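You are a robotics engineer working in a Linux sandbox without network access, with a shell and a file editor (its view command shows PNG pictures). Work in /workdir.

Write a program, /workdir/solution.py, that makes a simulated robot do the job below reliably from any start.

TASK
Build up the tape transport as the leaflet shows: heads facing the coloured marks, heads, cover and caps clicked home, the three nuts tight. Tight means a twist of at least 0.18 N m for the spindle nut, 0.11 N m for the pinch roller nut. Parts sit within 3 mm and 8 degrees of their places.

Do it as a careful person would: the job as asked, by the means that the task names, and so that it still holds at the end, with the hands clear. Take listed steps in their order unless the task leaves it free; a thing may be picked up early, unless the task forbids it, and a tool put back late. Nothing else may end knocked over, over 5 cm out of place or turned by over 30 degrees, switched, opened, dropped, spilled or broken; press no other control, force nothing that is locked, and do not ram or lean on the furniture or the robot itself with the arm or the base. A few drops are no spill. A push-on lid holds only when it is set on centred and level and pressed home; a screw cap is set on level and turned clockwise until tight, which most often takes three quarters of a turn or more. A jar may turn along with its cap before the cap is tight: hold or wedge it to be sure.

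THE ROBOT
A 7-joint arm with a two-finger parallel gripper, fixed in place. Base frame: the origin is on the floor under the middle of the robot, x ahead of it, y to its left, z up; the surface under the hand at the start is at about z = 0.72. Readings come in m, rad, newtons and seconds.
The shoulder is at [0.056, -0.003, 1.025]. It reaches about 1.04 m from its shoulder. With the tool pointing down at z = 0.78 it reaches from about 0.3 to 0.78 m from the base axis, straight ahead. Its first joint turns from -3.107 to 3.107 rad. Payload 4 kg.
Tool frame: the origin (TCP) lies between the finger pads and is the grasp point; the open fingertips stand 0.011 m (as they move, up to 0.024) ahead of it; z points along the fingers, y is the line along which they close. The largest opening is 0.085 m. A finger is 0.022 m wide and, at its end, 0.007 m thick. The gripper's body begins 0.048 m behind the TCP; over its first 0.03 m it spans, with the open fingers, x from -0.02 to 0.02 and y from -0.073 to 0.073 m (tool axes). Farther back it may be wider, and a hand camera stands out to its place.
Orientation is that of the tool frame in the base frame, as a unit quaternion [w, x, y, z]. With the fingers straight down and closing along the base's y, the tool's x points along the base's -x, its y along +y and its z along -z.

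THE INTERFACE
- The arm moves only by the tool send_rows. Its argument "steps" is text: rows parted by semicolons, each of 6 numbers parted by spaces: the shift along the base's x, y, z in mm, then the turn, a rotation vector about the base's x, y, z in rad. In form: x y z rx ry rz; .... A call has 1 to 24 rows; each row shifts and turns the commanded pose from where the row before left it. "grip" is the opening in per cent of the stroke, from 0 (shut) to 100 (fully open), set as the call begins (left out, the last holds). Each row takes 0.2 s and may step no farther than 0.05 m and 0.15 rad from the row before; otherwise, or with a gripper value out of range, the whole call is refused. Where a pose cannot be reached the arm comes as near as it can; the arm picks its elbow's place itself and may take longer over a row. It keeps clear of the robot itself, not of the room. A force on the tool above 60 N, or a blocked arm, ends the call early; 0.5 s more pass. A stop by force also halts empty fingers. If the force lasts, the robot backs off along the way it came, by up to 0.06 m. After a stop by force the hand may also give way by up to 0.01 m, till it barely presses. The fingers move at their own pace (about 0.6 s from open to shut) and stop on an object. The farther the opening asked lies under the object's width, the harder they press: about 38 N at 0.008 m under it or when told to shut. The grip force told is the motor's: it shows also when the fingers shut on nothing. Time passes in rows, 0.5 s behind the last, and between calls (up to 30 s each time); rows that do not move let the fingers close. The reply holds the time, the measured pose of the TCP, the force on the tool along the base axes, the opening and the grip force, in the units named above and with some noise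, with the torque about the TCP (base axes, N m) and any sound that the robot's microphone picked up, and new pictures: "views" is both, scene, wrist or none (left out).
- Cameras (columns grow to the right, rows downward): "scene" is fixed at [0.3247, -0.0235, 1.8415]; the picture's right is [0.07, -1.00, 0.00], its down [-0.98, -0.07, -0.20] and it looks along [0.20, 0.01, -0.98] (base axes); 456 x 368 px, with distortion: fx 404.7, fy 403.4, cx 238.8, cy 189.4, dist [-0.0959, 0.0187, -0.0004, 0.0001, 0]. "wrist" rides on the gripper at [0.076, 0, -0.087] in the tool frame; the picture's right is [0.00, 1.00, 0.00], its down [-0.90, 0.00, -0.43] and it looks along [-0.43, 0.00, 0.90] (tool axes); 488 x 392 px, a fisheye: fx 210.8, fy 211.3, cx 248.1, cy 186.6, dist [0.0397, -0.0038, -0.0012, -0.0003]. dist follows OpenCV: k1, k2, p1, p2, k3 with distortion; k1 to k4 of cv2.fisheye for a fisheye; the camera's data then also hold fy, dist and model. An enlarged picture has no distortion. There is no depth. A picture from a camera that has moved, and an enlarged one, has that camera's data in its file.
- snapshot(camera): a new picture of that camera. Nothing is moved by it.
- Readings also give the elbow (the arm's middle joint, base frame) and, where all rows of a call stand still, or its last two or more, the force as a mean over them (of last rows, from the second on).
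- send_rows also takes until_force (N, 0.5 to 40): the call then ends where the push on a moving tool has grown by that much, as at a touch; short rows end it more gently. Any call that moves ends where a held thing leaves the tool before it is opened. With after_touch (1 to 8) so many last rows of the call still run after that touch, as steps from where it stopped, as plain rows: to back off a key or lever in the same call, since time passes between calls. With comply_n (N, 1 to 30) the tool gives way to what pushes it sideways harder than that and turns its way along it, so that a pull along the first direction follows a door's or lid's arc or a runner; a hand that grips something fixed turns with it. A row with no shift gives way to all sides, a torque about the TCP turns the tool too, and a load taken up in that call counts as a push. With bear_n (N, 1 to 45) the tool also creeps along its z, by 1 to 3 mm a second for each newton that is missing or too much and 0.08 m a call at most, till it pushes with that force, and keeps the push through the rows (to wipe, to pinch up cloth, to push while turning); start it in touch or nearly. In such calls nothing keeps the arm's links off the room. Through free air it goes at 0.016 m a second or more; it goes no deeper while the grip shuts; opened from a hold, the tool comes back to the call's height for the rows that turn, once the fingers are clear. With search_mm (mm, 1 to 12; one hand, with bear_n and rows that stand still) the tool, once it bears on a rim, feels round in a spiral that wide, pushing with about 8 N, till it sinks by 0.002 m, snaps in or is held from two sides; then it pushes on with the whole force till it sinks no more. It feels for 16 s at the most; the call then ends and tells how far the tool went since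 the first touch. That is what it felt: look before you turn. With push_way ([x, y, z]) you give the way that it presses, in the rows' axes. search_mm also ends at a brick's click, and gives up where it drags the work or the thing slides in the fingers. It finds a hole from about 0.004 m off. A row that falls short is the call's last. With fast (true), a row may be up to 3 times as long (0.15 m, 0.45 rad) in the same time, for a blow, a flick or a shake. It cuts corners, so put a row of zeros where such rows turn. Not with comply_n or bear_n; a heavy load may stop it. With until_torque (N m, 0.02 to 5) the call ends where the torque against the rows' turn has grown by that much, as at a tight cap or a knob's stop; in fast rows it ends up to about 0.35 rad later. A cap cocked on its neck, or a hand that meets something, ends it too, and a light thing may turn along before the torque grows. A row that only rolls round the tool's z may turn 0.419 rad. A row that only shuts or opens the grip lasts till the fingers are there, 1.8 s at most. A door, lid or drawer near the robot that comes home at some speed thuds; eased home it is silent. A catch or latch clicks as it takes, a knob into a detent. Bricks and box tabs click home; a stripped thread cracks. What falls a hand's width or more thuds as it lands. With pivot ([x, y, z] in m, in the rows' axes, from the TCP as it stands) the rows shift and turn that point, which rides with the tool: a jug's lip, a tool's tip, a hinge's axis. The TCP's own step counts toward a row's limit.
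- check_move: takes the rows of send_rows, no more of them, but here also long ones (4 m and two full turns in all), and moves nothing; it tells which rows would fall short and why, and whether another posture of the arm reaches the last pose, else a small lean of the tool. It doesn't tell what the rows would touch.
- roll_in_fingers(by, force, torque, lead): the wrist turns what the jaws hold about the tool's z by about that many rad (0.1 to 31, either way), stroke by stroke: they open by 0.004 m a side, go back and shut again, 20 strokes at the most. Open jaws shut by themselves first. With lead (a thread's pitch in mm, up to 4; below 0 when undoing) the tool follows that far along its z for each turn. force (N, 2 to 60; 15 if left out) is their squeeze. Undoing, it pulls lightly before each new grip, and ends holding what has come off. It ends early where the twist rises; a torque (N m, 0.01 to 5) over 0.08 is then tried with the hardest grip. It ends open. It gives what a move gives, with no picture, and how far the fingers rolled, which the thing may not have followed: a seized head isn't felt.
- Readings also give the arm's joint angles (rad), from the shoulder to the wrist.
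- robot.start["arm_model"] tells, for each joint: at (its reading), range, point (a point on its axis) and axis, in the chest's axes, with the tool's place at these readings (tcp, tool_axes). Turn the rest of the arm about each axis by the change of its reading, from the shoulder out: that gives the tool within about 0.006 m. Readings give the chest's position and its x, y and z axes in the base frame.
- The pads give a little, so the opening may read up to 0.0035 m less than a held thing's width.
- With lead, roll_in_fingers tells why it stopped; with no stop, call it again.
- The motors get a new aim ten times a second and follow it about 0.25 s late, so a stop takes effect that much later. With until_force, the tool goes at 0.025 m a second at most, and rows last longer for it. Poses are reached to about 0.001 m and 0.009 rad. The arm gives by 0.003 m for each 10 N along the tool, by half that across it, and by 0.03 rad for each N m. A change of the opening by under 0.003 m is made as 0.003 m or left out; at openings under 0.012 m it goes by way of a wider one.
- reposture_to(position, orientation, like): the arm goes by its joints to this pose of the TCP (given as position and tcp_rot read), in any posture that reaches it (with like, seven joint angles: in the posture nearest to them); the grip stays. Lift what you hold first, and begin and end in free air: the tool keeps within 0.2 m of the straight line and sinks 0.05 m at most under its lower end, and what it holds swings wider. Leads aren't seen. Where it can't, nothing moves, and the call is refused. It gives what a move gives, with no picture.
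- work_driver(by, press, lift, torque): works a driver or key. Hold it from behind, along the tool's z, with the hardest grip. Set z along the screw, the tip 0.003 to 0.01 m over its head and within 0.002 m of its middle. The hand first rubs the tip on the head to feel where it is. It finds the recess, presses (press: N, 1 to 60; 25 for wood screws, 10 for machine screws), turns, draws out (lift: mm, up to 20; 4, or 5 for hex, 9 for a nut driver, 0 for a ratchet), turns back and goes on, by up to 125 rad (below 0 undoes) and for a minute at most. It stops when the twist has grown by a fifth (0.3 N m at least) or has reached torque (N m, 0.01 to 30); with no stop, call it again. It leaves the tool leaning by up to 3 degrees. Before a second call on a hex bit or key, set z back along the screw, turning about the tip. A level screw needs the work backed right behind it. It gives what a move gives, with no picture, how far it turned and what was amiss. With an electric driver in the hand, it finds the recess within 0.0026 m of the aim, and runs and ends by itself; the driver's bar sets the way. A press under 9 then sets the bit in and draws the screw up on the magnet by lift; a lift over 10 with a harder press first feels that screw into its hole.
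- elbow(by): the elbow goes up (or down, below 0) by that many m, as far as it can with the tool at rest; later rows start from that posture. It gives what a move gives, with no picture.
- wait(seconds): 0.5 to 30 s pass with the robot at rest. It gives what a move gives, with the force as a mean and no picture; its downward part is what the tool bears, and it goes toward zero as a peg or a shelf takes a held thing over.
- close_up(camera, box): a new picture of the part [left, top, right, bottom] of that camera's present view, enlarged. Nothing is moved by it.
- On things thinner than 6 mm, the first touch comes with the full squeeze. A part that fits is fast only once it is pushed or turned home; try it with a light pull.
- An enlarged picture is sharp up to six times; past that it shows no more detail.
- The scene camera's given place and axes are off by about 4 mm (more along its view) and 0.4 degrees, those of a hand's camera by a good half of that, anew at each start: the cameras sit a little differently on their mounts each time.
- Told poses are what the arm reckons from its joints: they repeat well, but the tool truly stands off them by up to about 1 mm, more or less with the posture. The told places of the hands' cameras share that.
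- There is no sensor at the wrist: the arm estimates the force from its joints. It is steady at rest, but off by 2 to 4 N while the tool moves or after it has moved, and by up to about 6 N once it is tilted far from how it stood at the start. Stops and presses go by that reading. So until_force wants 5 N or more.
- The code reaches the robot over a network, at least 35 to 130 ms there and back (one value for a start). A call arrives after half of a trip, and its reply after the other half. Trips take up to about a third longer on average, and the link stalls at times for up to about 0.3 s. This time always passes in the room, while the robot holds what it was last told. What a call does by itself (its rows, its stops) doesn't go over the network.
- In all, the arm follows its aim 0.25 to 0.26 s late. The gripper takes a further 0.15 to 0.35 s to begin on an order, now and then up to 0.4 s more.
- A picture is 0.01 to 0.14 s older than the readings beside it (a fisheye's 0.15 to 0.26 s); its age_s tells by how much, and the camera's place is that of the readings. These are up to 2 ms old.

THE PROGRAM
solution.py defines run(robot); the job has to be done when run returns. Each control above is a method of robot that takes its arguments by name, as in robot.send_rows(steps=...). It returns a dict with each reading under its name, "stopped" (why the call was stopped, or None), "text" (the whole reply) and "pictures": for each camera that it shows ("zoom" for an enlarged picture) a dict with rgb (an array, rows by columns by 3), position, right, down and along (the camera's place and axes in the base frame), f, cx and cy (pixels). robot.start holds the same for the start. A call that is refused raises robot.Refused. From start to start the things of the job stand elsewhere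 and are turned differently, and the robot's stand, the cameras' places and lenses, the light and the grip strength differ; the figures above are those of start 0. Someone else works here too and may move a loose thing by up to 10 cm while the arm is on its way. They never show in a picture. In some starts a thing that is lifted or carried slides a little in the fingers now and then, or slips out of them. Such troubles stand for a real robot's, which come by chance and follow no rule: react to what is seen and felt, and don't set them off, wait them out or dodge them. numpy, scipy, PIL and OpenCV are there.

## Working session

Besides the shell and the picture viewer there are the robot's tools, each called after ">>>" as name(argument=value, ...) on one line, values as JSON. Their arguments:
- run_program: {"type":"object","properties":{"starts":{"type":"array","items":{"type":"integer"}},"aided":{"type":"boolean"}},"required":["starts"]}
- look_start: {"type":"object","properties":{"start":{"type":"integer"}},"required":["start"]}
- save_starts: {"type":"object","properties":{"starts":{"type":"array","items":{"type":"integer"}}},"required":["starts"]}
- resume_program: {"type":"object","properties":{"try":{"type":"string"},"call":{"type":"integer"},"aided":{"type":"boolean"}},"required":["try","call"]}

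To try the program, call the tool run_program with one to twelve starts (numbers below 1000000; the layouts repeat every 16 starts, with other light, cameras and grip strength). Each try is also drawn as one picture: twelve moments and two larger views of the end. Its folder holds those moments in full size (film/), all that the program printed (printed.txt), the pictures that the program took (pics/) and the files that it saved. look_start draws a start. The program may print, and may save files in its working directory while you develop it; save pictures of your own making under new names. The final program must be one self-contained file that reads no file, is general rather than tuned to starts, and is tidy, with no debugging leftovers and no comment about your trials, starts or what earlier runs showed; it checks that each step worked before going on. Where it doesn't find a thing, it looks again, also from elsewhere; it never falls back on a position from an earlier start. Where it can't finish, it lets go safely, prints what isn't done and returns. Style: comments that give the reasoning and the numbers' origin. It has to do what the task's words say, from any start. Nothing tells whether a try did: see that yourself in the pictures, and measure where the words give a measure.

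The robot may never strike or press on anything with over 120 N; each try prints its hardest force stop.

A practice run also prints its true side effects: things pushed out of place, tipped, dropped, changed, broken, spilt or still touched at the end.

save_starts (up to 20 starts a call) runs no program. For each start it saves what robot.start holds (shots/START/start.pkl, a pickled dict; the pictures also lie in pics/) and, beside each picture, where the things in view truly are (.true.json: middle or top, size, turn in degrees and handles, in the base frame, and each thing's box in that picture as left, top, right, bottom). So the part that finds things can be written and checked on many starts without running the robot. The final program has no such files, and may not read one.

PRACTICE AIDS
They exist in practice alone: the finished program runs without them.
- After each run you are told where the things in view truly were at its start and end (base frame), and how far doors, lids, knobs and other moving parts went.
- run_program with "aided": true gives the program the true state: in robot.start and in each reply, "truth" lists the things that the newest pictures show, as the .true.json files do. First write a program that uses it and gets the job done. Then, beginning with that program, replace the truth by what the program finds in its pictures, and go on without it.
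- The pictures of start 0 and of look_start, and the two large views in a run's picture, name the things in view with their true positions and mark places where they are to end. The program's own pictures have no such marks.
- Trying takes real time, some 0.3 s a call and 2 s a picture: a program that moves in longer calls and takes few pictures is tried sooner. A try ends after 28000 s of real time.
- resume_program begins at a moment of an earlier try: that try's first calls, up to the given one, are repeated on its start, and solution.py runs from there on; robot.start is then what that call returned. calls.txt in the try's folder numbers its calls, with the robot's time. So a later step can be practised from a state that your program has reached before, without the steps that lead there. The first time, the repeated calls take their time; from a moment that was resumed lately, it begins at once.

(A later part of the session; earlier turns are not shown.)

```bash
cd /workdir/dev; cat m_arm.py m_fit.py m_bench.py
```

```text
from m_model import *


# ---------------------------------------------------------------- the arm

DOWN = np.diag([-1.0, 1.0, -1.0])
STILL = np.zeros(6)


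class Setback(Exception):
    """A step didn't go as planned; the caller looks again and retries."""


class Arm:
    """Moves the tool and tells which poses it can take."""

    def __init__(self, robot):
        self.robot = robot
        model = robot.start["arm_model"]
        joints = np.array(model["point"])
        self.shoulder = np.array(robot.start["chest position"]) + joints[1] + [0, -joints[1][1], 0]
        self.upper, self.fore, self.hand = np.linalg.norm(np.diff([*joints[1:6:2], model["tcp"]], axis=0), axis=1)
        self.heard = ""
        self.note(robot.start)

    def note(self, reply):
        w, x, y, z = reply["tcp_rot"]
        self.reply = reply
        self.pose = Pose(Rotation.from_quat([x, y, z, w]).as_matrix(), reply["position"])
        self.aim = self.pose      # the commanded pose, from which rows count, as far as it is known
        self.opening = reply["gripper_width"]
        self.force = np.array(reply.get("mean force", reply["contact_force"]))
        self.heard += reply["text"]
        return reply

    def posture(self, position, direction):
        """For an elbow-up arm with the tool along this direction: the wrist's distance, its twist, its bend and its bending axis."""
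        span = position - self.hand * direction - self.shoulder
        distance = np.linalg.norm(span, axis=-1, keepdims=True)
        out = span / distance
        dip = np.arccos(np.clip((self.fore ** 2 + distance ** 2 - self.upper ** 2) / (2 * self.fore * distance), -1, 1))
        forearm = out * np.cos(dip) - unit(UP - out * out[..., 2:]) * np.sin(dip)
        axis, hinge = unit(np.cross(forearm, direction)), np.cross(UP, out)
        twist = np.arctan2(np.sum(np.cross(axis, hinge) * forearm, -1), np.sum(axis * hinge, -1))
        return distance[..., 0], twist, np.arccos(np.clip(np.sum(forearm * direction, -1), -1, 1)), axis

    def roll(self, R, position):
        """The last joint's angle in that posture."""
        axis = self.posture(position, R[..., 2])[3]
        return np.arctan2(np.sum(np.cross(axis, R[..., 1]) * R[..., 2], -1), -np.sum(axis * R[..., 1], -1))

    def reaches(self, R, position, spare=0.0):
        """Within reach, with the elbow and the wrist clear of their straight positions and stops (2.04 and 3.05 rad)."""
        distance, twist, bend, _ = self.posture(position, R[..., 2])
        return ((distance < self.upper + self.fore - 0.012 - spare) & (distance > 0.27) & (bend > 0.4) & (bend < 1.9)
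                & (np.abs(twist) < 1.6) & (np.abs(self.roll(R, position)) < 2.55))

    def joints(self, pose):
        """The seven joint angles of the elbow-up posture."""
        distance, twist, bend, axis = self.posture(pose.p, pose.z)
        out = unit(pose.p - self.hand * pose.z - self.shoulder)
        rise = np.arccos(np.clip((self.upper ** 2 + distance ** 2 - self.fore ** 2) / (2 * self.upper * distance), -1, 1))
        shoulder = angle(UP, out) - rise
        return [np.arctan2(out[1], out[0]), shoulder, 0.0, angle(UP, turn(-axis * bend) @ pose.z) - shoulder,
                twist, bend, self.roll(pose.R, pose.p)]

    def swivel(self):
        """How far the elbow has swung aside from its highest place."""
        out = unit(self.pose.p - self.hand * self.pose.z - self.shoulder)
        elbow = np.array(self.reply["elbow"]) - self.shoulder
        return angle(UP - out * out[2], elbow - out * (out @ elbow))

    def reposture(self, pose):
        """Goes by the joints to a pose high in free air, in the elbow-up posture that all plans assume."""
        x, y, z, w = Rotation.from_matrix(pose.R).as_quat()
        self.note(self.robot.reposture_to(position=pose.p.tolist(), orientation=[w, x, y, z],
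                                          like=[float(a) for a in self.joints(pose)]))

    def rows(self, rows, grip=None, **options):
        """Sends rows (m, rad) in as many calls as it takes, up to the first stop."""
        if grip is not None:
            options["grip"] = float(np.clip(100 * grip / STROKE, 0, 100))
        rows = np.array(rows) * [1000, 1000, 1000, 1, 1, 1]
        for first in range(0, len(rows), 24):
            steps = "; ".join(" ".join(f"{x:.5f}" for x in row) for row in rows[first:first + 24])
            if self.note(self.robot.send_rows(steps=steps, **options))["stopped"]:
                break
        return self.reply["stopped"]

    def rest(self, rows=2, **options):
        return self.follow([], rest=rows, **options)

    def follow(self, poses, step=0.035, rest=0, **options):
        """Goes through the poses on straight lines."""
        rows, last = [], self.aim
        for pose in poses:
            row = np.r_[pose.p - last.p, turn_vector(pose.R @ last.R.T)]
            n = int(max(np.linalg.norm(row[:3]) / step, np.linalg.norm(row[3:]) / 0.145)) + 1
            rows += [row / n] * n
            last = pose
        stopped = self.rows(rows + [STILL] * rest, **options)
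        # Sticking joints leave the tool half a millimetre off, now this way and now that; only what lasts is made up for.
        if not stopped and "bear_n" not in options and np.linalg.norm(last.p - self.pose.p) < 1.5 * MM:
            self.aim = Pose(self.pose.R, last.p + 0.35 * (self.pose.p - last.p))
        return stopped

    def settle(self, pose, within=0.7 * MM, tries=3):
        for _ in range(tries):
            if np.linalg.norm(pose.p - self.pose.p) < within and np.linalg.norm(turn_vector(pose.R @ self.pose.R.T)) < 0.012:
                break
            if self.follow([pose], rest=2):
                raise Setback("the hand was stopped while settling")

    def between(self, goal):
        """Poses from here to the goal that turn the last joint evenly, so that it never runs into its stop."""
        start = self.pose
        roll = self.roll(start.R, start.p)
        roll += 2 * np.pi * np.round((self.reply["joint angles"][6] - roll) / (2 * np.pi))
        end = self.roll(goal.R, goal.p)
        n = int(max(np.linalg.norm(goal.p - start.p) / 0.03, (abs(end - roll) + angle(start.z, goal.z)) / 0.135)) + 1
        poses = []
        for share in np.arange(1, n) / n:
            position = start.p + share * (goal.p - start.p)
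            z = unit(start.z + share * (goal.z - start.z))
            # A wrist that comes near to straight may flip over, so it is kept bent.
            for _ in range(20):
                if self.posture(position, z)[2] < 0.38:
                    z = turn(0.02 * unit(np.cross(UP, position))) @ z
            y = -turn(-z * (roll + share * (end - roll))) @ self.posture(position, z)[3]
            poses.append(Pose(np.c_[np.cross(y, z), y, z], position))
        return poses + [goal]
from m_arm import *


def refine(shape, pose, views, reaches, trust=(0.01, 0.3)):
    """Pulls a pose onto the edges in the views, searching within each of the reaches (m) in turn.

    trust is how far (m, rad) the first pose may be off; it holds what the pictures leave open.
    """
    first, hold = pose, np.repeat(trust, 3) ** -2.0 if len(trust) == 2 else np.array(trust) ** -2.0
    for reach in reaches:
        off = np.r_[pose.p - first.p, turn_vector(pose.R @ first.R.T)]
        H, g = np.diag(hold), -hold * off
        for view in views:
            J, miss, weight = edge_terms(shape, pose, view, reach)
            H += J.T @ (J * weight[:, None])
            g += J.T @ (miss * weight)
        pose = pose.nudged(np.linalg.solve(H, g))
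    return pose


def edge_terms(shape, pose, view, reach):
    """How each edge point moves across its edge with a nudge of the pose, how far it is off (m), and its weight."""
    _, points, uv, normal = outline(shape, pose, view)
    if not len(points):
        return np.zeros((0, 6)), np.zeros(0), np.zeros(0)
    depth = (points - view.camera.p) @ view.camera.z
    reach_px = max(1.5, reach * view.f / depth.mean())
    offset, quality = nearest_edges(view, uv, normal, reach_px)
    across = np.c_[normal, -np.sum(normal * (uv - view.centre), 1) / view.f] @ view.camera.R.T
    noise = 0.25 * MM + 0.5 * depth / view.f
    weight = quality / (1 + (offset / (0.4 * reach_px)) ** 2) / noise ** 2
    return np.c_[across, np.cross(points - pose.p, across)], offset * depth / view.f, weight


def support(shape, pose, view):
    """For each edge point that should show, how well (0 to 1) the picture has an edge there."""
    _, _, uv, normal = outline(shape, pose, view)
    if not len(uv):
        return np.zeros(0)
    slack = max(1.0, 0.45 * MM * view.scale(pose.p))
    offset, quality = nearest_edges(view, uv, normal, 1.5 * slack)
    return quality * np.exp(-(offset / slack) ** 2)


def plan_view(view, frame, xs, ys, level):
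    """The picture laid onto a level of the frame (rows along x, columns along y), and where it shows that level."""
    grid = frame(np.stack(np.broadcast_arrays(xs[:, None], ys[None, :], level), -1))
    return sample(view.rgb, view.project(grid)), view.shows(grid.reshape(-1, 3)).reshape(grid.shape[:2])


def edge_field(rgb, blur=0.8, spread=0.7):
    """Edge directions with strengths levelled, so that a faint outline counts like a bright one."""
    tensor = edge_tensor(np.log(rgb.astype(np.float32) + 12), blur)
    return cv2.GaussianBlur(tensor / (np.linalg.norm(tensor, axis=2, keepdims=True) + 0.06 ** 2), (0, 0), spread)


def stencil(cells, normal, size):
    """Edge points (in cells, as column and row) drawn as a field like edge_field's."""
    field = np.zeros((size, size, 2), np.float32)
    column, row = np.clip(np.round(cells).astype(int), 0, size - 1).T
    np.add.at(field, (row, column), np.c_[normal[:, 0] ** 2 - normal[:, 1] ** 2, 2 * normal[:, 0] * normal[:, 1]])
    return field


def spot_deck(view, level):
    """The deck's pose from one wide view, trying every turn of its flat markings at this level."""
    cell, half = 3 * MM, 65
    middle = view.camera.p
    xs, ys = (middle[k] + np.arange(-170, 171) * cell for k in (0, 1))
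    rgb, seen = plan_view(view, Pose(), xs, ys, level)
    field = edge_field(rgb) * seen[..., None].astype(np.float32)
    flat = DECK.points[:, 2] < 10 * MM
    found = []
    for yaw in np.radians(np.arange(0, 360, 2)):
        R = turn(UP * yaw)
        points, along = DECK.points[flat] @ R.T, DECK.tangents[flat] @ R.T
        match = cv2.matchTemplate(field, stencil(points[:, 1::-1] / cell + half, along[:, :2] * [-1, 1], 2 * half + 1),
                                  cv2.TM_CCORR)
        _, best, _, (column, row) = cv2.minMaxLoc(match)
        found.append((best, Pose(R, (xs[row + half], ys[column + half], level))))
    return refine(DECK, max(found, key=lambda f: f[0])[1], [view], np.array([6, 4, 3, 2]) * MM, (0.01,) * 3 + (1e-3, 1e-3, 0.1))


def fit_mount(views, deck, reaches):
    """The deck's pose, and how the hand camera truly sits against its told pose, from views with varied hand poses.

    Each view also has six unknowns of its own, as the told poses are off by some tenths of a millimetre.
    """
    told, mount, own = [view.camera for view in views], Pose(), np.zeros((len(views), 6))
    spread = np.r_[[0.02] * 3, [0.05] * 3, [0.005] * 3, [0.01] * 3, np.tile([0.3 * MM] * 3 + [5e-4] * 3, len(views))]
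    for reach in reaches:
        H, g = np.diag(spread ** -2.0), -np.r_[np.zeros(12), own.ravel()] / spread ** 2
        for i, view in enumerate(views):
            view.camera = (told[i] * mount).nudged(own[i])
            J, miss, weight = edge_terms(DECK, deck, view, reach)
            by_camera = -np.c_[J[:, :3], J[:, 3:] + np.cross(deck.p - view.camera.p, J[:, :3])]
            full = np.zeros((len(J), len(g)))
            full[:, :6], full[:, 12 + 6 * i:18 + 6 * i] = J, by_camera
            full[:, 6:12] = np.c_[by_camera[:, :3] @ told[i].R, by_camera[:, 3:] @ told[i].R]
            H += full.T @ (full * weight[:, None])
            g += full.T @ (miss * weight)
        step = np.linalg.solve(H, g)
        deck, mount = deck.nudged(step[:6]), mount.nudged(step[6:12])
        own += step[12:].reshape(-1, 6)
    return deck, mount
from m_fit import *


# ---------------------------------------------------------------- the bench: what stands where, moving and looking

def facing(yaw, lean=(0, 0, 0)):
    """The tool pointing down, turned by yaw and then leant by a rotation vector."""
    return turn(lean) @ turn(UP * yaw) @ DOWN


class Bench:
    def __init__(self, robot):
        self.robot, self.arm = robot, Arm(robot)
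        self.lens = robot.start["pictures"]["wrist"]
        self.told_camera = self.arm.pose.inverse() * camera_pose(self.lens)
        self.mount = Pose()
        self.deck = None
        self.parts = []
        self.cords = np.zeros((0, 3))
        self.white = None

    # -- room to move

    def fixtures(self):
        if self.deck is None:
            return []
        return [(DESK, self.deck), (BOARD, self.deck), (DECK, self.deck), (LEAFLET, self.deck * LEAFLET_ON_DECK)]

    def obstacles(self, but=None):
        return self.fixtures() + [(part.kind.shape, part.pose) for part in self.parts if part is not but]

    def clearance(self, balls, pose, obstacles):
        """The least gap between the balls, placed at this pose, and the obstacles."""
        centres, gap = pose(balls[:, :3]), 1.0
        for shape, place in obstacles:
            gap = min(gap, shape.gap((centres - place.p) @ place.R, balls[:, 3]))
        return gap

    def travel(self, goal, grip=None, load=None, but=None, rest=1):
        """Goes to a pose in free air, rising over what is in the way by no more than it takes."""
        arm = self.arm
        balls = hand_balls(arm.opening if grip is None else max(grip, arm.opening))
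        balls = balls if load is None else np.vstack([balls, load])
        obstacles = self.obstacles(but)
        poses = [arm.pose] + arm.between(goal)
        ends = [self.clearance(balls, pose, obstacles) for pose in (poses[0], poses[-1])]
        lifts = []
        for pose in poses:
            # Loose things stand up to 30 mm high and may have been moved, so the middle of a way is kept above that.
            away = [np.linalg.norm(pose.p - end.p) + 0.1 * np.linalg.norm(turn_vector(pose.R @ end.R.T))
                    for end in (poses[0], poses[-1])]
            wanted = min(0.014, *(gap - MM + 0.3 * d for gap, d in zip(ends, away)))
            lift = 0.0
            if self.deck is not None:
                lowest = np.min(pose(balls[:, :3])[:, 2] - balls[:, 3])
                lift = np.clip(self.deck.p[2] - 0.004 - lowest, 0, min(away))
            while lift < 0.2 and self.clearance(balls, pose.shifted(UP * lift), obstacles) < wanted:
                lift += 0.006
            lifts.append(lift)
        padded = np.r_[0, lifts, 0]
        lifts = np.max([padded[:-2], padded[1:-1], padded[2:]], 0)
        way = [pose.shifted(UP * lift) for pose, lift in zip(poses, lifts)]
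        stopped = arm.follow(way[0 if lifts[0] > 0 else 1:] + ([goal] if lifts[-1] > 0 else []), 0.045, rest, grip=grip)
        if stopped or np.linalg.norm(arm.pose.p - goal.p) > 0.012:
            raise Setback(f"the hand didn't arrive ({stopped})")
        if arm.swivel() > 0.4:
            arm.note(self.robot.elbow(by=0.3))

    # -- looking

    def look(self, point, radius):
        """An enlarged picture from the hand's camera of what lies within the radius of a point."""
        lens = self.lens
        c = (self.arm.pose * self.told_camera).inverse()(point)
        corners = (c[:2] + radius * np.array([[-1, -1], [1, -1], [1, 1], [-1, 1]])) / max(c[2], 0.03)
        r = np.linalg.norm(corners, axis=1, keepdims=True)
        theta = np.arctan(r)
        bent = theta * (1 + sum(k * theta ** (2 * i + 2) for i, k in enumerate(lens["dist"][:4])))
        uv = corners / r * bent * [lens["f"], lens["fy"]] + [lens["cx"], lens["cy"]]
        uv = np.clip(uv, 0, lens["rgb"].shape[1::-1])
        box = [int(v) for v in np.r_[np.floor(uv.min(0)), np.ceil(uv.max(0))]]
        picture = self.robot.close_up(camera="wrist", box=box)["pictures"]["zoom"]
        told = camera_pose(picture)
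        view = View(picture, told * self.mount)
        view.tool = told * self.told_camera.inverse()
        view.screens = [(finger_shape(self.arm.opening), view.tool)]
        return view

    def vantage(self, point, eye, within=0.45):
        """A hand pose that has the camera at the eye and the point in free view within this angle of its axis, or None."""
        arm, outward = self.arm, unit(np.cross(eye, UP))
        turns = np.array([facing(yaw, outward * lean) for lean in np.radians([0, 15, 30, 45, -15])
                          for yaw in np.radians(np.arange(0, 360, 15))])
        places = eye - turns @ self.told_camera.p
        sight = unit(point - eye) @ turns
        # The fingers come into view 25 degrees from the tool's axis, on the side away from the camera.
        fine = arm.reaches(turns, places, 0.005) & (sight @ self.told_camera.z > np.cos(within)) & (sight[:, 0] > -0.35)
        cost = np.abs(arm.roll(turns, places) - arm.reply["joint angles"][6]) + 2 * np.linalg.norm(turns[:, :, 2] - arm.pose.z, axis=1)
        balls, obstacles = hand_balls(STROKE), self.obstacles()
        for i in sorted(np.flatnonzero(fine), key=lambda i: cost[i])[:12]:
            if self.clearance(balls, Pose(turns[i], places[i]), obstacles) > 0.02:
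                return Pose(turns[i], places[i])
        return None

    def look_from(self, point, offset, radius, grip=None):
        """Looks at a point from this offset, or from as near to it as the arm gets."""
        inward = -unit(point * [1, 1, 0])
        for pull in sorted(np.arange(-0.14, 0.3, 0.02), key=abs):
            pose = self.vantage(point, point + offset + pull * inward, 0.6)
            if pose is not None:
                self.travel(pose, grip, rest=2)
                view = self.look(point, radius)
                view.screens += self.fixtures()[2:]
                return view
        raise Setback("no place to look from")

    def find_deck(self):
        """Finds the deck from high up, then measures it and the camera's mount from five hand poses."""
        self.arm.reposture(Pose(facing(np.pi / 2), (0.5, 0, 1.03)))
        level = 0.772   # the desk is told to be at about 0.72; the plate lies 52 mm above it
        for y in (0.05, 0.3, -0.2):
            view = self.look_from(np.array([0.55, y, level]), np.array([-0.03, 0, 0.36]), 0.33, STROKE)
            deck = spot_deck(view, level)
            if support(DECK, deck, view).mean() > 0.4:
                break
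        else:
            raise Setback("the deck isn't in sight")
        self.deck, views = deck, []
        middle = deck(np.array([-25, 0, 0]) * MM)
        bearing = np.arctan2(middle[1], middle[0])
        # Half turns of the hand show the mount's error across the tool, opposite leans its error along it.
        for yaw, lean in np.radians([(90, -20), (90, 25), (180, 5), (270, 25), (270, -20)]):
            R = facing(bearing + yaw) @ turn([0, lean, 0])
            sight = R @ unit(self.told_camera.z + [0.2, 0, 0])
            self.travel(Pose(R, middle - 0.22 * sight - R @ self.told_camera.p), STROKE, rest=3)
            views.append(self.look(middle, 0.115))
        deck, self.mount = fit_mount(views, deck, np.array([9, 9, 8, 7, 6, 5, 4, 3, 2, 1.5, 1, 0.7, 0.5, 0.5]) * MM)
        if min(support(DECK, deck, view).mean() for view in views) < 0.5:
            raise Setback("the deck doesn't match its pictures")
        self.deck = Pose(swing(deck.z, UP) @ deck.R, deck.p)
        plate = deck(np.array([(x, y, 0) for x in (-20, -10, 0, 10) for y in (-20, 0, 20)]) * MM)
        self.white = np.median(np.vstack([sample(view.rgb, view.project(plate)) for view in views]), 0)

    def overview(self, stations):
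        """Views from above of the desk around these places (deck frame, mm)."""
        return [self.look_from(self.deck(np.array([x, y, BOARD_LEVEL]) * MM), np.array([-0.02, 0, 0.33]), 0.19, 0.012)
                for x, y in stations]

    def close_views(self, point, radius):
        """Three views of a thing, from directions some 30 degrees apart."""
        out = unit(point * [1, 1, 0])
        side = np.cross(UP, out)
        height = 0.17 + radius
        offsets = [height * (UP + 0.3 * side - 0.1 * out), height * (UP - 0.5 * out), height * (UP - 0.3 * side - 0.1 * out)]
        if (self.arm.pose.p - point) @ side < 0:
            offsets.reverse()
        return [self.look_from(point, offset, radius + 0.025, 0.06) for offset in offsets]


STATIONS = [(x, y) for k, y in enumerate(range(-400, 401, 200)) for x in (-200, -20, 160)[::(-1) ** k]]
```

```bash
cd /workdir/dev; cat m_kinds.py m_find.py
```

```text
from m_bench import *
from scipy import sparse


# ---------------------------------------------------------------- the loose parts
# Each part's frame is that of its fitted state: z up, origin in the middle of its underside, front towards -x.

def directions(count):
    """Directions spread evenly over the sphere."""
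    z = 1 - (2 * np.arange(count) + 1) / count
    a = np.arange(count) * np.pi * (3 - 5 ** 0.5)
    return np.c_[np.sqrt(1 - z * z) * np.cos(a), np.sqrt(1 - z * z) * np.sin(a), z]


SIGHTS = directions(400)
X, Y = np.eye(3)[:2]


def circle(r, z, n=10):
    a = np.linspace(0, 2 * np.pi, n, endpoint=False)
    return np.c_[r * np.cos(a), r * np.sin(a), z + 0 * a]


def lattice(xs, ys, zs):
    return np.stack(np.meshgrid(xs, ys, zs, indexing="ij"), -1).reshape(-1, 3)


def spun(ups, count):
    """Orientations that have one of these part directions upward, each in so many turns about the vertical."""
    return np.array([turn(UP * yaw) @ swing(up, UP) for up in ups for yaw in np.arange(count) * 2 * np.pi / count])


class Kind:
    """A kind of part: its shape, points on its painted faces, the directions that can point up when it lies flat,
    and the orientations to try for it in a picture."""

    def __init__(self, shape, paint, rests, resting, askew, symmetric=False):
        self.shape, self.paint, self.rests = shape, np.vstack(paint) * MM, rests
        self.resting, self.askew, self.symmetric = resting, askew, symmetric
        self.middle = (shape.points.min(0) + shape.points.max(0)) / 2
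        self.radius = np.linalg.norm(shape.points - self.middle, axis=1).max()
        self.sketches = None

    def sketch(self, sights):
        """For each direction to an eye (part's frame), 72 of the edge points that show, from the middle, and their tangents."""
        if self.sketches is None:
            self.sketches = []
            for sight in SIGHTS:
                eye = self.middle + 0.25 * sight
                points, tangents = self.shape.edges(eye)
                seen = np.flatnonzero(~self.shape.hides(points, eye) & (np.abs(tangents @ sight) < 0.95))
                seen = seen[np.linspace(0, len(seen) - 1, 72).astype(int)]
                self.sketches.append((points[seen] - self.middle, tangents[seen]))
            self.sketches = np.array(self.sketches, np.float32)
        return self.sketches[np.argmax(sights @ SIGHTS.T, 1)].transpose(1, 0, 2, 3)


def round_kind(shape, paint, symmetric):
    ups = directions(330)
    return Kind(shape, paint, [UP, -UP], spun([UP], 1), np.array([swing(UP, up) for up in ups if up[2] > -0.05 or not symmetric]), symmetric)


def head_kind():
    s = Shape(1.5)
    s.box(-8, 11, -8.8, 8.8, 0, 22)
    s.box(-2.93, 2.93, -5.62, 5.62, -6.9, 0)
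    arc = [(-8.6 - 3.4 * np.cos(a), -8.6 * np.sin(a)) for a in np.radians(np.linspace(-90, 90, 9))]
    s.prism([(-8, 8.6), *arc, (-8, -8.6)], 0.5, 21.5)
    for z in (0.5, 21.5):
        for a, b in zip(arc[:-1], arc[1:]):
            s.line((*a, z), (*b, z))
    paint = [lattice((-5, 1.5, 8), (-9, 9), (4, 11, 18)), lattice((11.2,), (-5, 0, 5), (4, 11, 18)),
             lattice((-5, 1.5, 8), (-5, 0, 5), (22.2,)), lattice((-5.5, 7), (-5, 0, 5), (-0.2,))]
    return Kind(s, paint, [Y, -Y, -X, -UP], spun([Y, -Y], 36), np.vstack([spun([UP, -UP, X, -X], 36), spun(directions(150), 22)]))


def cover_kind():
    s = Shape(3)
    s.block(-19, 19, -58, 58, 18, 29)
    s.block(8, 19, -58, 58, 0, 18)
    s.rect(-19, 19, -58, 58, 28.6)
    s.rect(-13.9, -8.8, -50, 50, 29)
    s.line((-19, -44, 18), (-19, 44, 18))
    s.line((19, -58, 0), (19, 58, 0))
    for side in (-1, 1):
        s.box(-19, -8, *sorted((side * 44, side * 58)), 0, 26)
        s.barrel(6, 0, 18, 0, side * 50.5, rings=(0,))
        s.line((19, side * 58, 0), (19, side * 58, 26))
    paint = [lattice((-3, 6, 14), np.linspace(-50, 50, 5), (29.2,)), lattice((-19.2, 19.2), np.linspace(-50, 50, 5), (23,))]
    tilted = [unit(UP + a * X + b * Y) for a in (-0.25, 0, 0.25) for b in (-0.13, 0, 0.13)]
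    return Kind(s, paint, [UP, -UP, X, -X], spun([UP], 72), spun(tilted + [-UP, X, -X], 72))


def guide_roller_kind():
    s = Shape(1.5)
    s.barrel(12.5, 0, 3)
    s.barrel(11, 3, 13, rings=())
    s.barrel(12.5, 13, 16)
    for z in (0, 16):
        s.ring(4.0, z)
    return round_kind(s, [circle(8.5, -0.2), circle(8.5, 16.2), circle(11.2, 8)], True)


def pinch_roller_kind():
    s = Shape(1.5)
    s.barrel(17, 0.7, 14.8)
    for z in (0, 15.7):
        s.ring(8, z)
        s.ring(4.35, z)
    return round_kind(s, [circle(12.5, 0.5), circle(12.5, 15), circle(17.2, 8)], True)


def nut_kind(radius, bore):
    s = Shape(1.5)
    s.barrel(radius, 0, 13, rings=())
    for z in (0, 13):
        s.ring(radius - 0.4, z)
        s.ring(bore, z)
    return round_kind(s, [circle(0.65 * radius, -0.2), circle(0.65 * radius, 13.2), circle(radius + 0.2, 6.5, 20)], True)


def cap_kind():
    s = Shape(1.5)
    s.barrel(9, 0, 10.3)
    s.barrel(7.5, 10.3, 12, rings=(1,))
    s.ring(3.3, 0)
    return round_kind(s, [circle(6.5, -0.2), circle(4, 12.2), circle(9.2, 5)], False)


def reel_table_kind():
    s = Shape(2)
    s.barrel(27, 0, 10)
    s.ring(26.25, 10.6)
    s.ring(14.75, 10.6)
    s.barrel(13, 10, 16, rings=(1,))
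    for z in (0, 16):
        s.ring(4.3, z)
    return round_kind(s, [circle(20.5, 10.7, 16)], False)


HEAD, COVER, GUIDE_ROLLER, PINCH_ROLLER = head_kind(), cover_kind(), guide_roller_kind(), pinch_roller_kind()
PINCH_NUT, SPINDLE_NUT, CAP, REEL_TABLE = nut_kind(11.5, 3.5), nut_kind(14, 4.35), cap_kind(), reel_table_kind()

# Each part's kind and tone against the deck's plate, as logs: red over green, yellow over blue, brightness.
LOOKS = {"erase head": (HEAD, (0.85, 0.65, -0.1)), "record head": (HEAD, (0.28, 1.3, 0.0)),
         "play head": (HEAD, (-0.36, 0.38, -0.15)), "head cover": (COVER, (0.15, 0.22, -0.55)),
         "pinch roller": (PINCH_ROLLER, (0.2, 0.25, -0.9)), "guide roller": (GUIDE_ROLLER, (0.09, 0.18, 0.4)),
         "pinch roller nut": (PINCH_NUT, (0.32, 1.05, -0.1)), "roller cap": (CAP, (-0.3, -0.65, -0.05)),
         "reel table": (REEL_TABLE, (0.1, 0.17, -0.9)), "spindle nut": (SPINDLE_NUT, (0.24, 0.34, -0.75))}


class Part:
    def __init__(self, name, pose, score=0.0):
        self.name, self.kind, self.pose, self.score = name, LOOKS[name][0], pose, score
        self.inspected = self.fitted = False

    @property
    def middle(self):
        return self.pose(self.kind.middle)
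from m_kinds import *


# ---------------------------------------------------------------- finding parts in pictures

def enclosure(view, frame, spots):
    """How fully (0 to 1) each spot (in the frame) is ringed by edges 5 to 20 mm away, as a small part's middle is."""
    eye, level = frame.inverse()(view.camera.p), spots[..., 2].mean()
    xs, ys = (eye[k] + np.arange(-300, 301) * MM for k in (0, 1))
    rgb = sample(view.rgb, view.project(frame(np.stack(np.broadcast_arrays(xs[:, None], ys[None, :], level), -1))))
    field = cv2.resize(edge_field(rgb, 1.0, 1.2), (301, 301), interpolation=cv2.INTER_AREA)
    around = []
    for a in np.arange(12) * np.pi / 6:
        spoke = np.zeros((21, 21), np.uint8)
        ends = [tuple(np.round(10 + r * np.array([np.cos(a), np.sin(a)])).astype(int).tolist()) for r in (2.5, 10)]
        around.append(cv2.dilate(field @ np.float32([np.cos(2 * a), np.sin(2 * a)]), cv2.line(spoke, *ends, 1),
                                 borderType=cv2.BORDER_REPLICATE))
    weakest = np.sort(around, 0)[1:7].mean(0)
    on_level = (spots - eye)[..., 1::-1] * (eye[2] - level) / (eye[2] - spots[..., 2:])
    return sample(np.pad(weakest, 1), on_level / (2 * MM) + 151)


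def search(kind, turns, point, reach, floor, views, count=2):
    """The likeliest poses of a part whose middle is within reach of the point and whose lowest point is in the floor's range.

    Every orientation's outline is slid over every view at once, as a sparse matrix times the view's shifted edge fields.
    """
    cell = max(1.3 * MM, kind.radius / 14)
    steps = np.arange(-np.ceil(reach / cell), np.ceil(reach / cell) + 1) * cell
    under = -((kind.shape.points[::3] - kind.middle) @ turns[:, 2].T).min(0)
    heights = np.arange(floor[0] + under.min(), floor[1] + under.max() + cell, 1.5 * cell)
    point = np.r_[point[:2], heights.mean()]
    shifts = lattice(steps, steps, heights - point[2])
    half, fine = int(1.15 * kind.radius / cell) + 1, max(2, round(cell / (0.9 * MM)))
    total = 0
    for view in views:
        distance, sight = np.linalg.norm(view.camera.p - point), unit(view.camera.p - point)
        right = unit(np.cross(view.camera.R[:, 1], -sight))
        axes = np.c_[right, np.cross(right, sight), sight]

        def flatten(points):
            local = points @ axes
            return local[..., :2] / (1 - local[..., 2:] / distance) / cell

        slides = np.round(flatten(shifts)).astype(int)
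        slide = np.abs(slides).max()
        ticks = np.arange(-(half + slide) * fine, (half + slide) * fine + 1) * cell / fine
        rgb = sample(view.rgb, view.project(point + ticks[None, :, None] * axes[:, 0] + ticks[:, None, None] * axes[:, 1]))
        field = edge_field(rgb, 0.9, 0.55 * fine)[::fine, ::fine]
        shifted = np.lib.stride_tricks.sliding_window_view(field, (2 * slide + 1,) * 2, (0, 1)).reshape(-1, (2 * slide + 1) ** 2)
        points, tangents = kind.sketch(sight @ turns) @ turns.transpose(0, 2, 1)
        column, row = np.clip(np.round(flatten(points)).astype(int) + half, 0, 2 * half).transpose(2, 0, 1)
        u, v = unit(tangents @ axes[:, :2]).transpose(2, 0, 1)
        index = 2 * (row * (2 * half + 1) + column)
        outlines = sparse.csr_matrix((np.stack([v * v - u * u, -2 * u * v], 2).astype(np.float32).ravel(),
                                      np.stack([index, index + 1], 2).ravel(), np.arange(len(turns) + 1) * 2 * u.shape[1]),
                                     (len(turns), len(shifted)))
        total = total + (outlines @ shifted)[:, (slides[:, 1] + slide) * (2 * slide + 1) + slides[:, 0] + slide] / u.shape[1]
    lowest = heights[None, :] - under[:, None]
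    total = total.reshape(len(turns), -1, len(heights)) - 9 * ((lowest < floor[0] - cell) | (lowest > floor[1] + cell))[:, None]
    total = total.reshape(len(turns), -1)
    best, found = total.max(1) / len(views), []
    for _ in range(min(count, len(turns))):
        i = np.argmax(best)
        found.append((best[i], Pose(turns[i], point + shifts[np.argmax(total[i])] - turns[i] @ kind.middle)))
        best[np.einsum("nij,ij->n", turns, turns[i]) > 1 + 2 * np.cos(0.5)] = -9
    return found


def tones(rgb, white):
    c = np.log(rgb / white + 0.05)
    return np.stack([c[..., 0] - c[..., 1], (c[..., 0] + c[..., 1]) / 2 - c[..., 2], c.mean(-1)], -1)


def likeness(name, pose, views, white):
    """How well (0 to 1) the painted faces have this part's colour. Glare pales level faces, so the richest samples count."""
    kind, tone = LOOKS[name]
    samples = []
    for view in views:
        points = pose(kind.paint[~kind.shape.hides(kind.paint, pose.inverse()(view.camera.p))])
        points = points[view.shows(points)]
        if len(points):
            samples.append(tones(sample(view.rgb, view.project(points)), white))
    if not samples:
        return 0.0
    samples = np.vstack(samples)
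    rich = np.linalg.norm(samples[:, :2], axis=1)
    seen = np.r_[np.median(samples[rich >= np.percentile(rich, 65), :2], 0), np.percentile(samples[:, 2], 75)]
    return 1 / (1 + np.sum(((seen - tone) / [0.35, 0.65, 1.0]) ** 2) ** 2)


def evidence(kind, pose, views):
    """The length of outline (mm a view) that the pictures bear out beyond chance, and the share of it."""
    found = np.concatenate([support(kind.shape, pose, view) for view in views])
    return np.sum(found - 0.25) * kind.shape.step / len(views), found.sum() / max(len(found), 20)


def jiggled(kind, pose, views):
    """Bevels show as double edges that a fit can stick on, so it is restarted from all round while that helps."""
    size = max(1.5 * MM, kind.radius / 9)
    best = evidence(kind, pose, views)[0]
    for _ in range(3):
        before = best
        for step in np.vstack([np.eye(6), -np.eye(6)]) * np.repeat([size, 0.09], 3):
            R = pose.R @ turn(step[3:])
            trial = refine(kind.shape, Pose(R, pose(kind.middle + step[:3]) - R @ kind.middle), views,
                           np.geomspace(0.8 * size, 0.7 * MM, 6), (0.004, 0.15))
            if (length := evidence(kind, trial, views)[0]) > best:
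                best, pose = length, trial
        if best < 1.03 * before:
            break
    return pose


SMALL = [name for name in LOOKS if name != "head cover"]


class Finder:
    """Keeps the bench's list of loose parts true to what the hand's camera sees."""

    def __init__(self, bench):
        self.bench = bench
        self.doubtful = []

    def floor(self, point, radius):
        """The lowest and highest level that a part lying about here can rest on; a cord adds some millimetres."""
        deck = self.bench.deck
        around = deck.inverse()(point) + np.vstack([circle(radius, 0), circle(radius / 2, 0)])
        levels = ground(around[:, 0], around[:, 1]) + deck.p[2]
        return levels.min() - MM, levels.max() + 4 * MM

    def identify(self, point, views, names, reach=0.009):
        """The best of the named parts about this point, scored by its edges and its colour, or None."""
        best = None
        for kind in dict.fromkeys(LOOKS[name][0] for name in names):
            floor, fits = self.floor(point, kind.radius + reach), []
            reaches = np.geomspace(max(2.5 * MM, kind.radius / 8), 0.7 * MM, 10)
            for turns, favour in ((kind.resting, 1.1), (kind.askew, 1.0)):
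                for _, pose in search(kind, turns, point, reach, floor, views, 6 if kind in (HEAD, COVER) else 2):
                    pose = refine(kind.shape, pose, views, reaches[::2], (0.004, 0.15))
                    fits.append((favour * evidence(kind, pose, views)[0], favour, pose))
            polished = []
            for _, favour, pose in sorted(fits, key=lambda fit: -fit[0])[:3 if kind in (HEAD, COVER) else 1]:
                pose = refine(kind.shape, pose, views, reaches[2:], (0.004, 0.15))
                length, share = evidence(kind, pose, views)
                polished.append((favour * length, share, pose))
            length, share, pose = max(polished, key=lambda fit: fit[0])
            points = (self.bench.deck.inverse() * pose)(kind.shape.points)
            if DECK.gap(points, np.zeros(len(points))) < -5 * MM:
                continue
            for name in (name for name in names if LOOKS[name][0] is kind):
                like = likeness(name, pose, views, self.bench.white)
                merit = max(length, 0) ** 0.5 * share ** 2 * like
                if share > 0.3 and like > 0.1 and (best is None or merit > best[0]):
                    best = merit, Part(name, pose, share * like ** 0.25)

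    def showing(self, views, point, radius):
        """The nearest views that show most of what lies round a point."""
        ring = point + circle(radius, 0.004, 8)
        views = sorted(views, key=lambda view: np.linalg.norm(view.camera.p - point))
        return [view for view in views if view.shows(ring).sum() >= 6][:4]

    def suspects(self, views, least):
        """Places in these views where a small part seems to lie, the likeliest first."""
        deck = self.bench.deck
        x, y = np.meshgrid(np.arange(-370, 260, 2) * MM, np.arange(-540, 450, 2) * MM, indexing="ij")
        spots = np.dstack([x, y, ground(x, y) + 10 * MM])
        coarse, total, weights = deck(spots[::3, ::3]), 0, 0.3
        for view in views:
            seen = view.shows(coarse.reshape(-1, 3) + UP * 0.006, 20).reshape(coarse.shape[:2])
            seen &= unit(view.camera.p - coarse)[..., 2] > 0.7
            weight = cv2.resize(cv2.erode(seen.astype(np.float32), np.ones((3, 3))), x.shape[::-1])
            total, weights = total + weight * enclosure(view, deck, spots), weights + weight
        ringed = cv2.GaussianBlur(total / weights, (0, 0), 1.5)
        peaks = (ringed == cv2.dilate(ringed, np.ones((15, 15)))) & (ringed > least)
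        return deck(spots[peaks][np.argsort(-ringed[peaks])])

    def cover_suspects(self, views, turns):
        """The cover is too long to be ringed by edges, so its outline is slid over everything, tile by tile."""
        found = []
        for x, y, _ in lattice(np.arange(-300, 201, 100), np.arange(-400, 401, 100), 0) * MM:
            point = self.bench.deck(np.array([x, y, ground(x, y) + 0.015]))
            near = self.showing(views, point, 0.05)
            for match, pose in search(COVER, turns, point, 0.052, self.floor(point, 0.07), near) if near else []:
                if match > 0.2 and (seeing := self.showing(views, pose.p, 0.05)):
                    pose = refine(COVER.shape, pose, seeing, np.geomspace(8, 1.5, 6) * MM, (0.006, 0.15))
                    merit = evidence(COVER, pose, seeing)[0] * likeness("head cover", pose, seeing, self.bench.white)
                    found.append((merit * len(seeing) / (len(seeing) + 1), pose(COVER.middle)))
        return [point for _, point in sorted(found, key=lambda fit: -fit[0])[:4]]

    def part_at(self, point):
        for part in self.bench.parts:
            inside = part.kind.shape.gap(part.pose.inverse()(point[None]), np.zeros(1)) < 3 * MM
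            if inside or np.linalg.norm(point - part.middle) < 0.3 * part.kind.radius:
                return part
        return None

    def sweep(self, views, points, names):
        """For each of the points that no known part explains: the best of the named parts there, or None."""
        found = []
        for point in points:
            near = self.showing(views, point, 0.02)
            if near and self.part_at(point) is None:
                found.append((point, self.identify(point, near, names, 0.014 if "head cover" in names else 0.009)))
        return found

    def survey(self, views):
        """Lists the parts on the board and the desk. Their names are first guesses, to be confirmed from close by."""
        deck, parts = self.bench.deck, self.bench.parts
        covers = [part for _, part in self.sweep(views, self.cover_suspects(views, COVER.resting), ["head cover"]) if part]
        parts += sorted(covers, key=lambda part: -part.score)[:1]
        points = [point for point in self.suspects(views, 0.3) if ground(*deck.inverse()(point)[:2]) < 0]
        for point, part in self.sweep(views, points[:15], SMALL):
            if part and part.score > 0.4:
                parts.append(part)
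            else:
                self.doubtful.append(point)

    def laid_flat(self, part, views):
        """A part that lies nearly flat on one level lies quite flat, which settles what the pictures show least well."""
        kind, pose, deck = part.kind, part.pose, self.bench.deck
        up = max(kind.rests, key=lambda up: up @ pose.R[2])
        points = deck.inverse()(pose(kind.shape.points))
        levels = ground(points[:, 0], points[:, 1])
        if angle(up, pose.R[2]) > 0.12 or np.ptp(levels) > 0 or abs(points[:, 2].min() - levels[0]) > 2 * MM:
            return pose
        R = swing(pose.R @ up, UP) @ pose.R
        flat = refine(kind.shape, Pose(R, part.middle - R @ kind.middle), views, np.array([1.2, 1, 0.7]) * MM,
                      (0.003, 0.003, 0.003, 1e-4, 1e-4, 0.1))
        return flat if evidence(kind, flat, views)[1] > 0.93 * evidence(kind, pose, views)[1] else pose

    def cords_round(self, part, views):
        """Points of the coloured leads and plugs near a part: those that look vivid in every view that shows them."""
        deck, span = self.bench.deck, np.arange(-1, 1.01, 0.04) * (part.kind.radius + 0.03)
        points = deck(lattice(span, span, np.arange(2, 15, 2) * MM) + np.r_[deck.inverse()(part.middle)[:2], DESK_LEVEL * MM])
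        points = points[ground(*deck.inverse()(points).T[:2]) < (DESK_LEVEL + 1) * MM]
        votes, back = np.zeros(len(points)), part.pose.inverse()
        for view in views if len(points) else []:
            seen = view.shows(points) & ~part.kind.shape.hides(back(points), back(view.camera.p), 2 * MM)
            red, yellow, _ = tones(sample(view.rgb, view.project(points)), self.bench.white).T
            # The desk is grey and the board brown, (0.35, 0.5) on these scales.
            votes += seen * np.where(np.hypot(red - 0.2, 0.7 * (yellow - 0.3)) > 0.6, 1, -len(views))
        return points[votes >= 2]

    def inspect(self, point, name):
        """Looks closely at a place where the named part is expected, and lists whatever part really lies there."""
        bench, known = self.bench, self.part_at(point)
        views = bench.close_views(point, LOOKS[name][0].radius)
        if known and not known.fitted:
            bench.parts.remove(known)
        part = self.identify(point, views, [name], 0.014)
        if name in SMALL and (part is None or part.score < 0.55):
            part = self.identify(point, views, SMALL, 0.014)
        if part is None or self.part_at(part.middle):
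            return None
        part.pose = jiggled(part.kind, part.pose, views)
        part.score = evidence(part.kind, part.pose, views)[1] * likeness(part.name, part.pose, views, bench.white) ** 0.25
        if part.score < 0.43:
            return None
        part.pose, part.inspected = self.laid_flat(part, views), True
        bench.parts.append(part)
        bench.cords = self.cords_round(part, views)
        return part

    def leads(self, name, lost_at):
        """Places worth a close look for the named part. Each list is drawn up only when the ones before have failed."""
        def loose():
            return [part for part in self.bench.parts if not part.fitted and (part.name in SMALL) == (name in SMALL)]

        def unexplained(stations):
            views = self.bench.overview(stations)
            if name in SMALL:
                points = self.suspects(views, 0.2)[:32]
            else:
                points = self.cover_suspects(views, np.vstack([COVER.resting, spun(COVER.rests[1:], 48)]))
            found = self.sweep(views, points, [name])
            return [point for point, part in sorted(found, key=lambda f: -f[1].score if f[1] else 0)[:6]]

        listed = sorted(loose(), key=lambda part: (not part.inspected, -part.score))
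        for point in ([] if lost_at is None else [lost_at]) + [part.middle for part in listed if part.name == name]:
            if point is not lost_at:
                yield point
            # Moved or dropped, a part is most likely still within a hand's width or two of where it was.
            x, y, _ = self.bench.deck.inverse()(point) / MM
            yield from unexplained([(x - 70, y - 70), (x + 50, y), (x - 70, y + 70)])
        while self.doubtful and name in SMALL:
            yield self.doubtful.pop(0)
        yield from [part.middle for part in sorted(loose(), key=lambda part: part.score) if not part.inspected]
        yield from unexplained(STATIONS)
        yield from unexplained([(x - 60, y + 90) for x, y in STATIONS])

    def locate(self, name, lost_at=None):
        for point in self.leads(name, lost_at):
            part = self.inspect(point, name)
            if part and part.name == name:
                return part
        raise Setback(f"the {name} is nowhere in sight")
```

```bash
cd /workdir/dev; cat m_plan.py
```

```text
from m_find import *
from scipy.spatial import cKDTree


# ---------------------------------------------------------------- choosing how to hold a part

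class Holds:
    """All ways to hold a kind of part: tool poses in the part's frame, each with its width and a cost.

    A grip is a closing axis, the width along it, and the line or patch (mm) that the pads can bear on.
    """

    def __init__(self, grips, wanted, shifts, flips=(1, -1)):
        found = []
        for closing, width, contact, extra in grips:
            closing, middle = np.array(closing, float), contact.mean(0)
            first = -UP if closing[2] == 0 else X
            for lean, flip in itertools.product(np.radians(np.arange(-180, 180, 5)), flips):
                z, y = turn(closing * lean) @ first, closing * flip
                R = np.c_[np.cross(y, z), y, z]
                for depth, shift in itertools.product(np.arange(-1, 13, 1.0), shifts):
                    tip = middle + R @ [shift, 0, depth]
                    local = (contact - tip) @ R
                    share = np.mean((np.abs(local[:, 0]) < 10.5) & (local[:, 2] < -0.3) & (local[:, 2] > -30))
                    if share >= wanted:
                        found.append((R, tip * MM - z * tip_ahead(width * MM), width * MM,
                                      extra + 3 * (1 - share) ** 2 + (shift / 10) ** 2 + 0.02 * depth))
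        self.R, self.p, self.width, self.cost = map(np.array, zip(*found))

    def pose(self, i):
        return Pose(self.R[i], self.p[i])


@functools.cache
def holds_for(kind):
    if kind is HEAD:
        along = np.arange(1.5, 21)
        return Holds([(X, 23, lattice(-0.5, 0, along), 0), (Y, 18, lattice((-3, 1.5, 6), 0, along), 0.5),
                      (UP, 29, lattice(0, np.arange(-5, 5.1), 7.55), 1.5)], 0.55, (-6, -3, 0, 3, 6))
    if kind is COVER:
        return Holds([(X, 38, lattice(0, (y - 4, y, y + 4), np.arange(19, 29)), abs(y) / 12) for y in (0, -32, 32)], 0.6, (0,))
    _, _, radius, _, height = max(kind.shape.barrels, key=lambda barrel: (barrel[2], barrel[4])) / MM
    return Holds([(Y, 2 * radius, lattice(0, 0, np.arange(0.5, height, 0.5)), 0)], 0.5, (-8, -4, 0, 4, 8), (1,))


def alike(kind, pose, symmetric):
    """The poses that can't be told from this one: a round part's turns about its axis, with its y level to begin with."""
    if kind in (HEAD, COVER):
        return [pose]
    middle, turns = pose(kind.middle), []
    for z in [z for z in (pose.z, -pose.z) if z[2] > -0.5] if symmetric else [pose.z]:
        y = unit(np.cross(z, UP if abs(z[2]) < 0.999 else middle))
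        turns += [np.c_[np.cross(y, z), y, z] @ turn(UP * spin) for spin in np.radians(np.arange(0, 360, 10))]
    return [Pose(R, middle - R @ kind.middle) for R in turns]


def askew(part):
    """Poses that a part out of easy reach is turned into by fingers that come askew as they close, and their costs."""
    middle, poses, costs = part.middle, [], []
    for yaw, lean in itertools.product((-0.4, -0.2, 0, 0.2, 0.4), (0, -0.17)):
        T = turn(UP * yaw) @ turn(np.cross(UP, unit(middle * [1, 1, 0])) * lean)
        for pose in alike(part.kind, part.pose, part.kind.symmetric)[::3]:
            poses.append(Pose(T @ pose.R, middle - T @ pose.R @ part.kind.middle))
            costs.append(4 + 10 * (yaw ** 2 + 3 * lean ** 2))
    return poses, np.array(costs)


# Free places on the deck's plate, between the head block and the reels, to put a part down for a better grip.
PARKING = [(18, 0), (70, 0), (0, 45), (0, -45), (-5, 115), (5, -105)]
SPREAD = 0.012      # how much wider than a part the fingers come down round it
LET_GO = 0.007      # and how much they open to leave it


def gaps_round(bench, part, centres, radii):
    """Gaps from sets of balls (3, balls, sets) to the cords and to every solid but the part's own."""
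    limit, flat = 0.01, centres.reshape(3, -1)
    low, high = flat.min(1) - radii.max() - limit, flat.max(1) + radii.max() + limit
    things = [(shape, pose, 0) for shape, pose in bench.fixtures()]
    # Loose parts are less surely placed than fitted ones, so they get 2 mm more.
    things += [(other.kind.shape, other.pose, 0 if other.fitted else 2 * MM) for other in bench.parts
               if other is not part and np.all(np.abs(other.middle - (low + high) / 2) < (high - low) / 2 + other.kind.radius)]
    gaps = [shape.gaps((pose.R.T @ (flat - pose.p[:, None])).reshape(centres.shape), radii + margin, limit)
            for shape, pose, margin in things]
    if len(bench.cords):
        distance = cKDTree(bench.cords).query(flat.T, distance_upper_bound=0.016)[0].reshape(centres.shape[1:])
        gaps.append(np.minimum((distance - radii[:, None]).min(0), limit)[None])
    return np.vstack(gaps)


class Costs:
    """The cost of each hold (rows) with the part at each of some poses (columns); infinite where the hand can't be.

    At first only the fingertips' corners are tested, which gives a bound. The whole hand is tested when asked for.
    """

    def __init__(self, bench, part, holds, poses, spread, allowed=True, extra=0.0, shunned=()):
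        self.bench, self.part, self.holds, self.spread = bench, part, holds, spread
        self.R, self.p = np.array([pose.R for pose in poses]), np.array([pose.p for pose in poses])
        rows, columns = np.nonzero((holds.R[:, :, 2] @ self.R[:, 2].T < -0.45) & np.reshape(allowed, (-1, 1)))
        R, p = self.hand(rows, columns)
        fine = bench.arm.reaches(R, p) & bench.arm.reaches(R, p - 0.03 * R[..., 2]) & bench.arm.reaches(R, p + 0.03 * UP, -0.006)
        self.base = np.full((len(holds.cost), len(poses)), np.inf)
        strain = 0.1 * bench.arm.roll(R, p) ** 2 + 0.2 * bench.arm.posture(p, R[..., 2])[1] ** 2
        for failed in shunned:
            strain += 4 * (np.abs(R[..., 1] @ failed.R[:, 1]) > 0.9) * (R[..., 2] @ failed.z > 0.97)
        self.base[rows, columns] = np.where(fine, 3 * (1 + R[:, 2, 2]) + strain, np.inf)
        self.base += extra
        self.cost, self.tested = self.base.copy(), np.isinf(self.base)
        self.test(rows[fine], columns[fine], False)
        self.whole = self, np.arange(len(poses))

    def hand(self, rows, columns):
        return self.R[columns] @ self.holds.R[rows], np.einsum("nij,nj->ni", self.R[columns], self.holds.p[rows]) + self.p[columns]

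    def test(self, rows, columns, whole):
        for width in np.unique(self.holds.width[rows]):
            # The open hand, and the fingertips once more where they end up and on their way in.
            balls = hand_balls(width + self.spread)
            balls = np.vstack([balls, hand_balls(width)[:42], balls[:42] - [0, 0, 0.012, 0]]) if whole else balls[[28, 29, 40, 41]]
            at = rows[self.holds.width[rows] == width], columns[self.holds.width[rows] == width]
            R, p = self.hand(*at)
            gaps = gaps_round(self.bench, self.part, balls[:, :3] @ R.transpose(1, 2, 0) + p.T[:, None], balls[:, 3])
            crowding = 1.5 * np.sum(np.exp(-gaps / 0.002) - np.exp(-5), 0)
            self.cost[at] = np.where(gaps.min(0) > 1.2 * MM, self.base[at] + crowding, np.inf)
            self.tested[at] = whole | np.isinf(self.cost[at])


def cheapest(extra, *tables):
    """The least sum of a hold's extra cost and its costs in the tables, each (table, columns); that hold; its columns."""
    while True:
        total = extra + sum(table.cost[:, columns].min(1) for table, columns in tables)
        rows = np.argsort(total)[:80]
        picks = [columns[table.cost[np.ix_(rows, columns)].argsort(1)[:, :3]] for table, columns in tables]
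        if np.isinf(total[rows[0]]) or all(table.tested[rows[0], pick[0, 0]] for (table, _), pick in zip(tables, picks)):
            return total[rows[0]], rows[0], [pick[0, 0] for pick in picks]
        for (table, _), pick in zip(tables, picks):
            i, j = np.nonzero(~table.tested[rows[:, None], pick] & np.isfinite(total[rows, None]))
            table.test(rows[i], pick[i, j], True)


def parking(bench, part):
    """Poses at the first free parking place, lying every way that the part can, and their upward directions."""
    kind = part.kind
    for x, y in PARKING:
        poses, ups = [], []
        # A round part may also be left on its side, or leaning so little that it sinks flat.
        for up in kind.rests + ([] if kind in (HEAD, COVER) else [X, unit(UP + 0.3 * X), unit(UP + 0.6 * X)]):
            for R in spun([up], 24):
                under = -((kind.shape.points - kind.middle) @ R[2]).min()
                poses.append(bench.deck * Pose(R, np.array([x * MM, y * MM, under]) - R @ kind.middle))
                ups.append(up)
        centres = np.array([pose(kind.shape.points[::3]) for pose in poses]).T
        centres[2] = np.maximum(centres[2], bench.deck.p[2] + 6.5 * MM)
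        free = np.flatnonzero(gaps_round(bench, part, centres, np.full(centres.shape[1], 6 * MM)).min(0) > 0)
        if len(free) > 0.2 * len(poses):
            return [poses[i] for i in free], [ups[i] for i in free]
    raise Setback("no free place to put a part down")


Plan = collections.namedtuple("Plan", "hold width spread met target final cost")


def plan(bench, part, goal, most_lean, shunned=()):
    """A hold with its width and spread, the part's pose as that hold meets it, and the pose to take it to.

    That is final if one hold does for taking and fitting; otherwise it is the parking pose from which it gets on best.
    Grasps like the shunned ones, which have failed, cost more.
    """
    kind, holds = part.kind, holds_for(part.kind)
    goals, square = alike(kind, goal, False), -holds.R[:, 2, 2]
    fitting = Costs(bench, part, holds, goals, LET_GO, square > np.cos(most_lean + 0.01), 6 * (1 - square[:, None])).whole
    best = Plan(*[None] * 6, np.inf)
    for (poses, extra), spread in ((alike(kind, part.pose, kind.symmetric), 0.0), SPREAD), (askew(part), 2 * SPREAD):
        if best.cost < 12:
            break
        taking = Costs(bench, part, holds, poses, spread, extra=extra, shunned=shunned).whole
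        cost, i, (j, k) = cheapest(holds.cost, taking, fitting)
        if cost < best.cost:
            best = Plan(holds.pose(i), holds.width[i], spread, poses[j], goals[k], True, cost)
        if best.cost < 6:
            break
        places, ups = parking(bench, part)
        leaving = Costs(bench, part, holds, places, LET_GO, np.isfinite(taking[0].cost).any(1))
        retaking = Costs(bench, part, holds, places, SPREAD, np.isfinite(fitting[0].cost).any(1))
        for k, (place, up) in enumerate(zip(places, ups)):
            column = np.array([k])
            # A part that needs turning over gets there by steps, each with its top a quarter turn nearer to up.
            further = 30 + 10 * angle(up, UP) + 20 * (up @ part.pose.R[2] > 0.9 and part.pose.p[2] > bench.deck.p[2] - 0.005)
            onward = 2 + min(further, cheapest(holds.cost, (retaking, column), fitting)[0]) + 12 * np.arccos(np.abs(up).max())
            if onward < best.cost:
                cost, i, (j, _) = cheapest(holds.cost + onward, taking, (leaving, column))
                if cost < best.cost:
                    best = Plan(holds.pose(i), holds.width[i], spread, poses[j], place, False, cost)
    if np.isinf(best.cost):
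        raise Setback(f"no way to get hold of the {part.name}")
    return best
```

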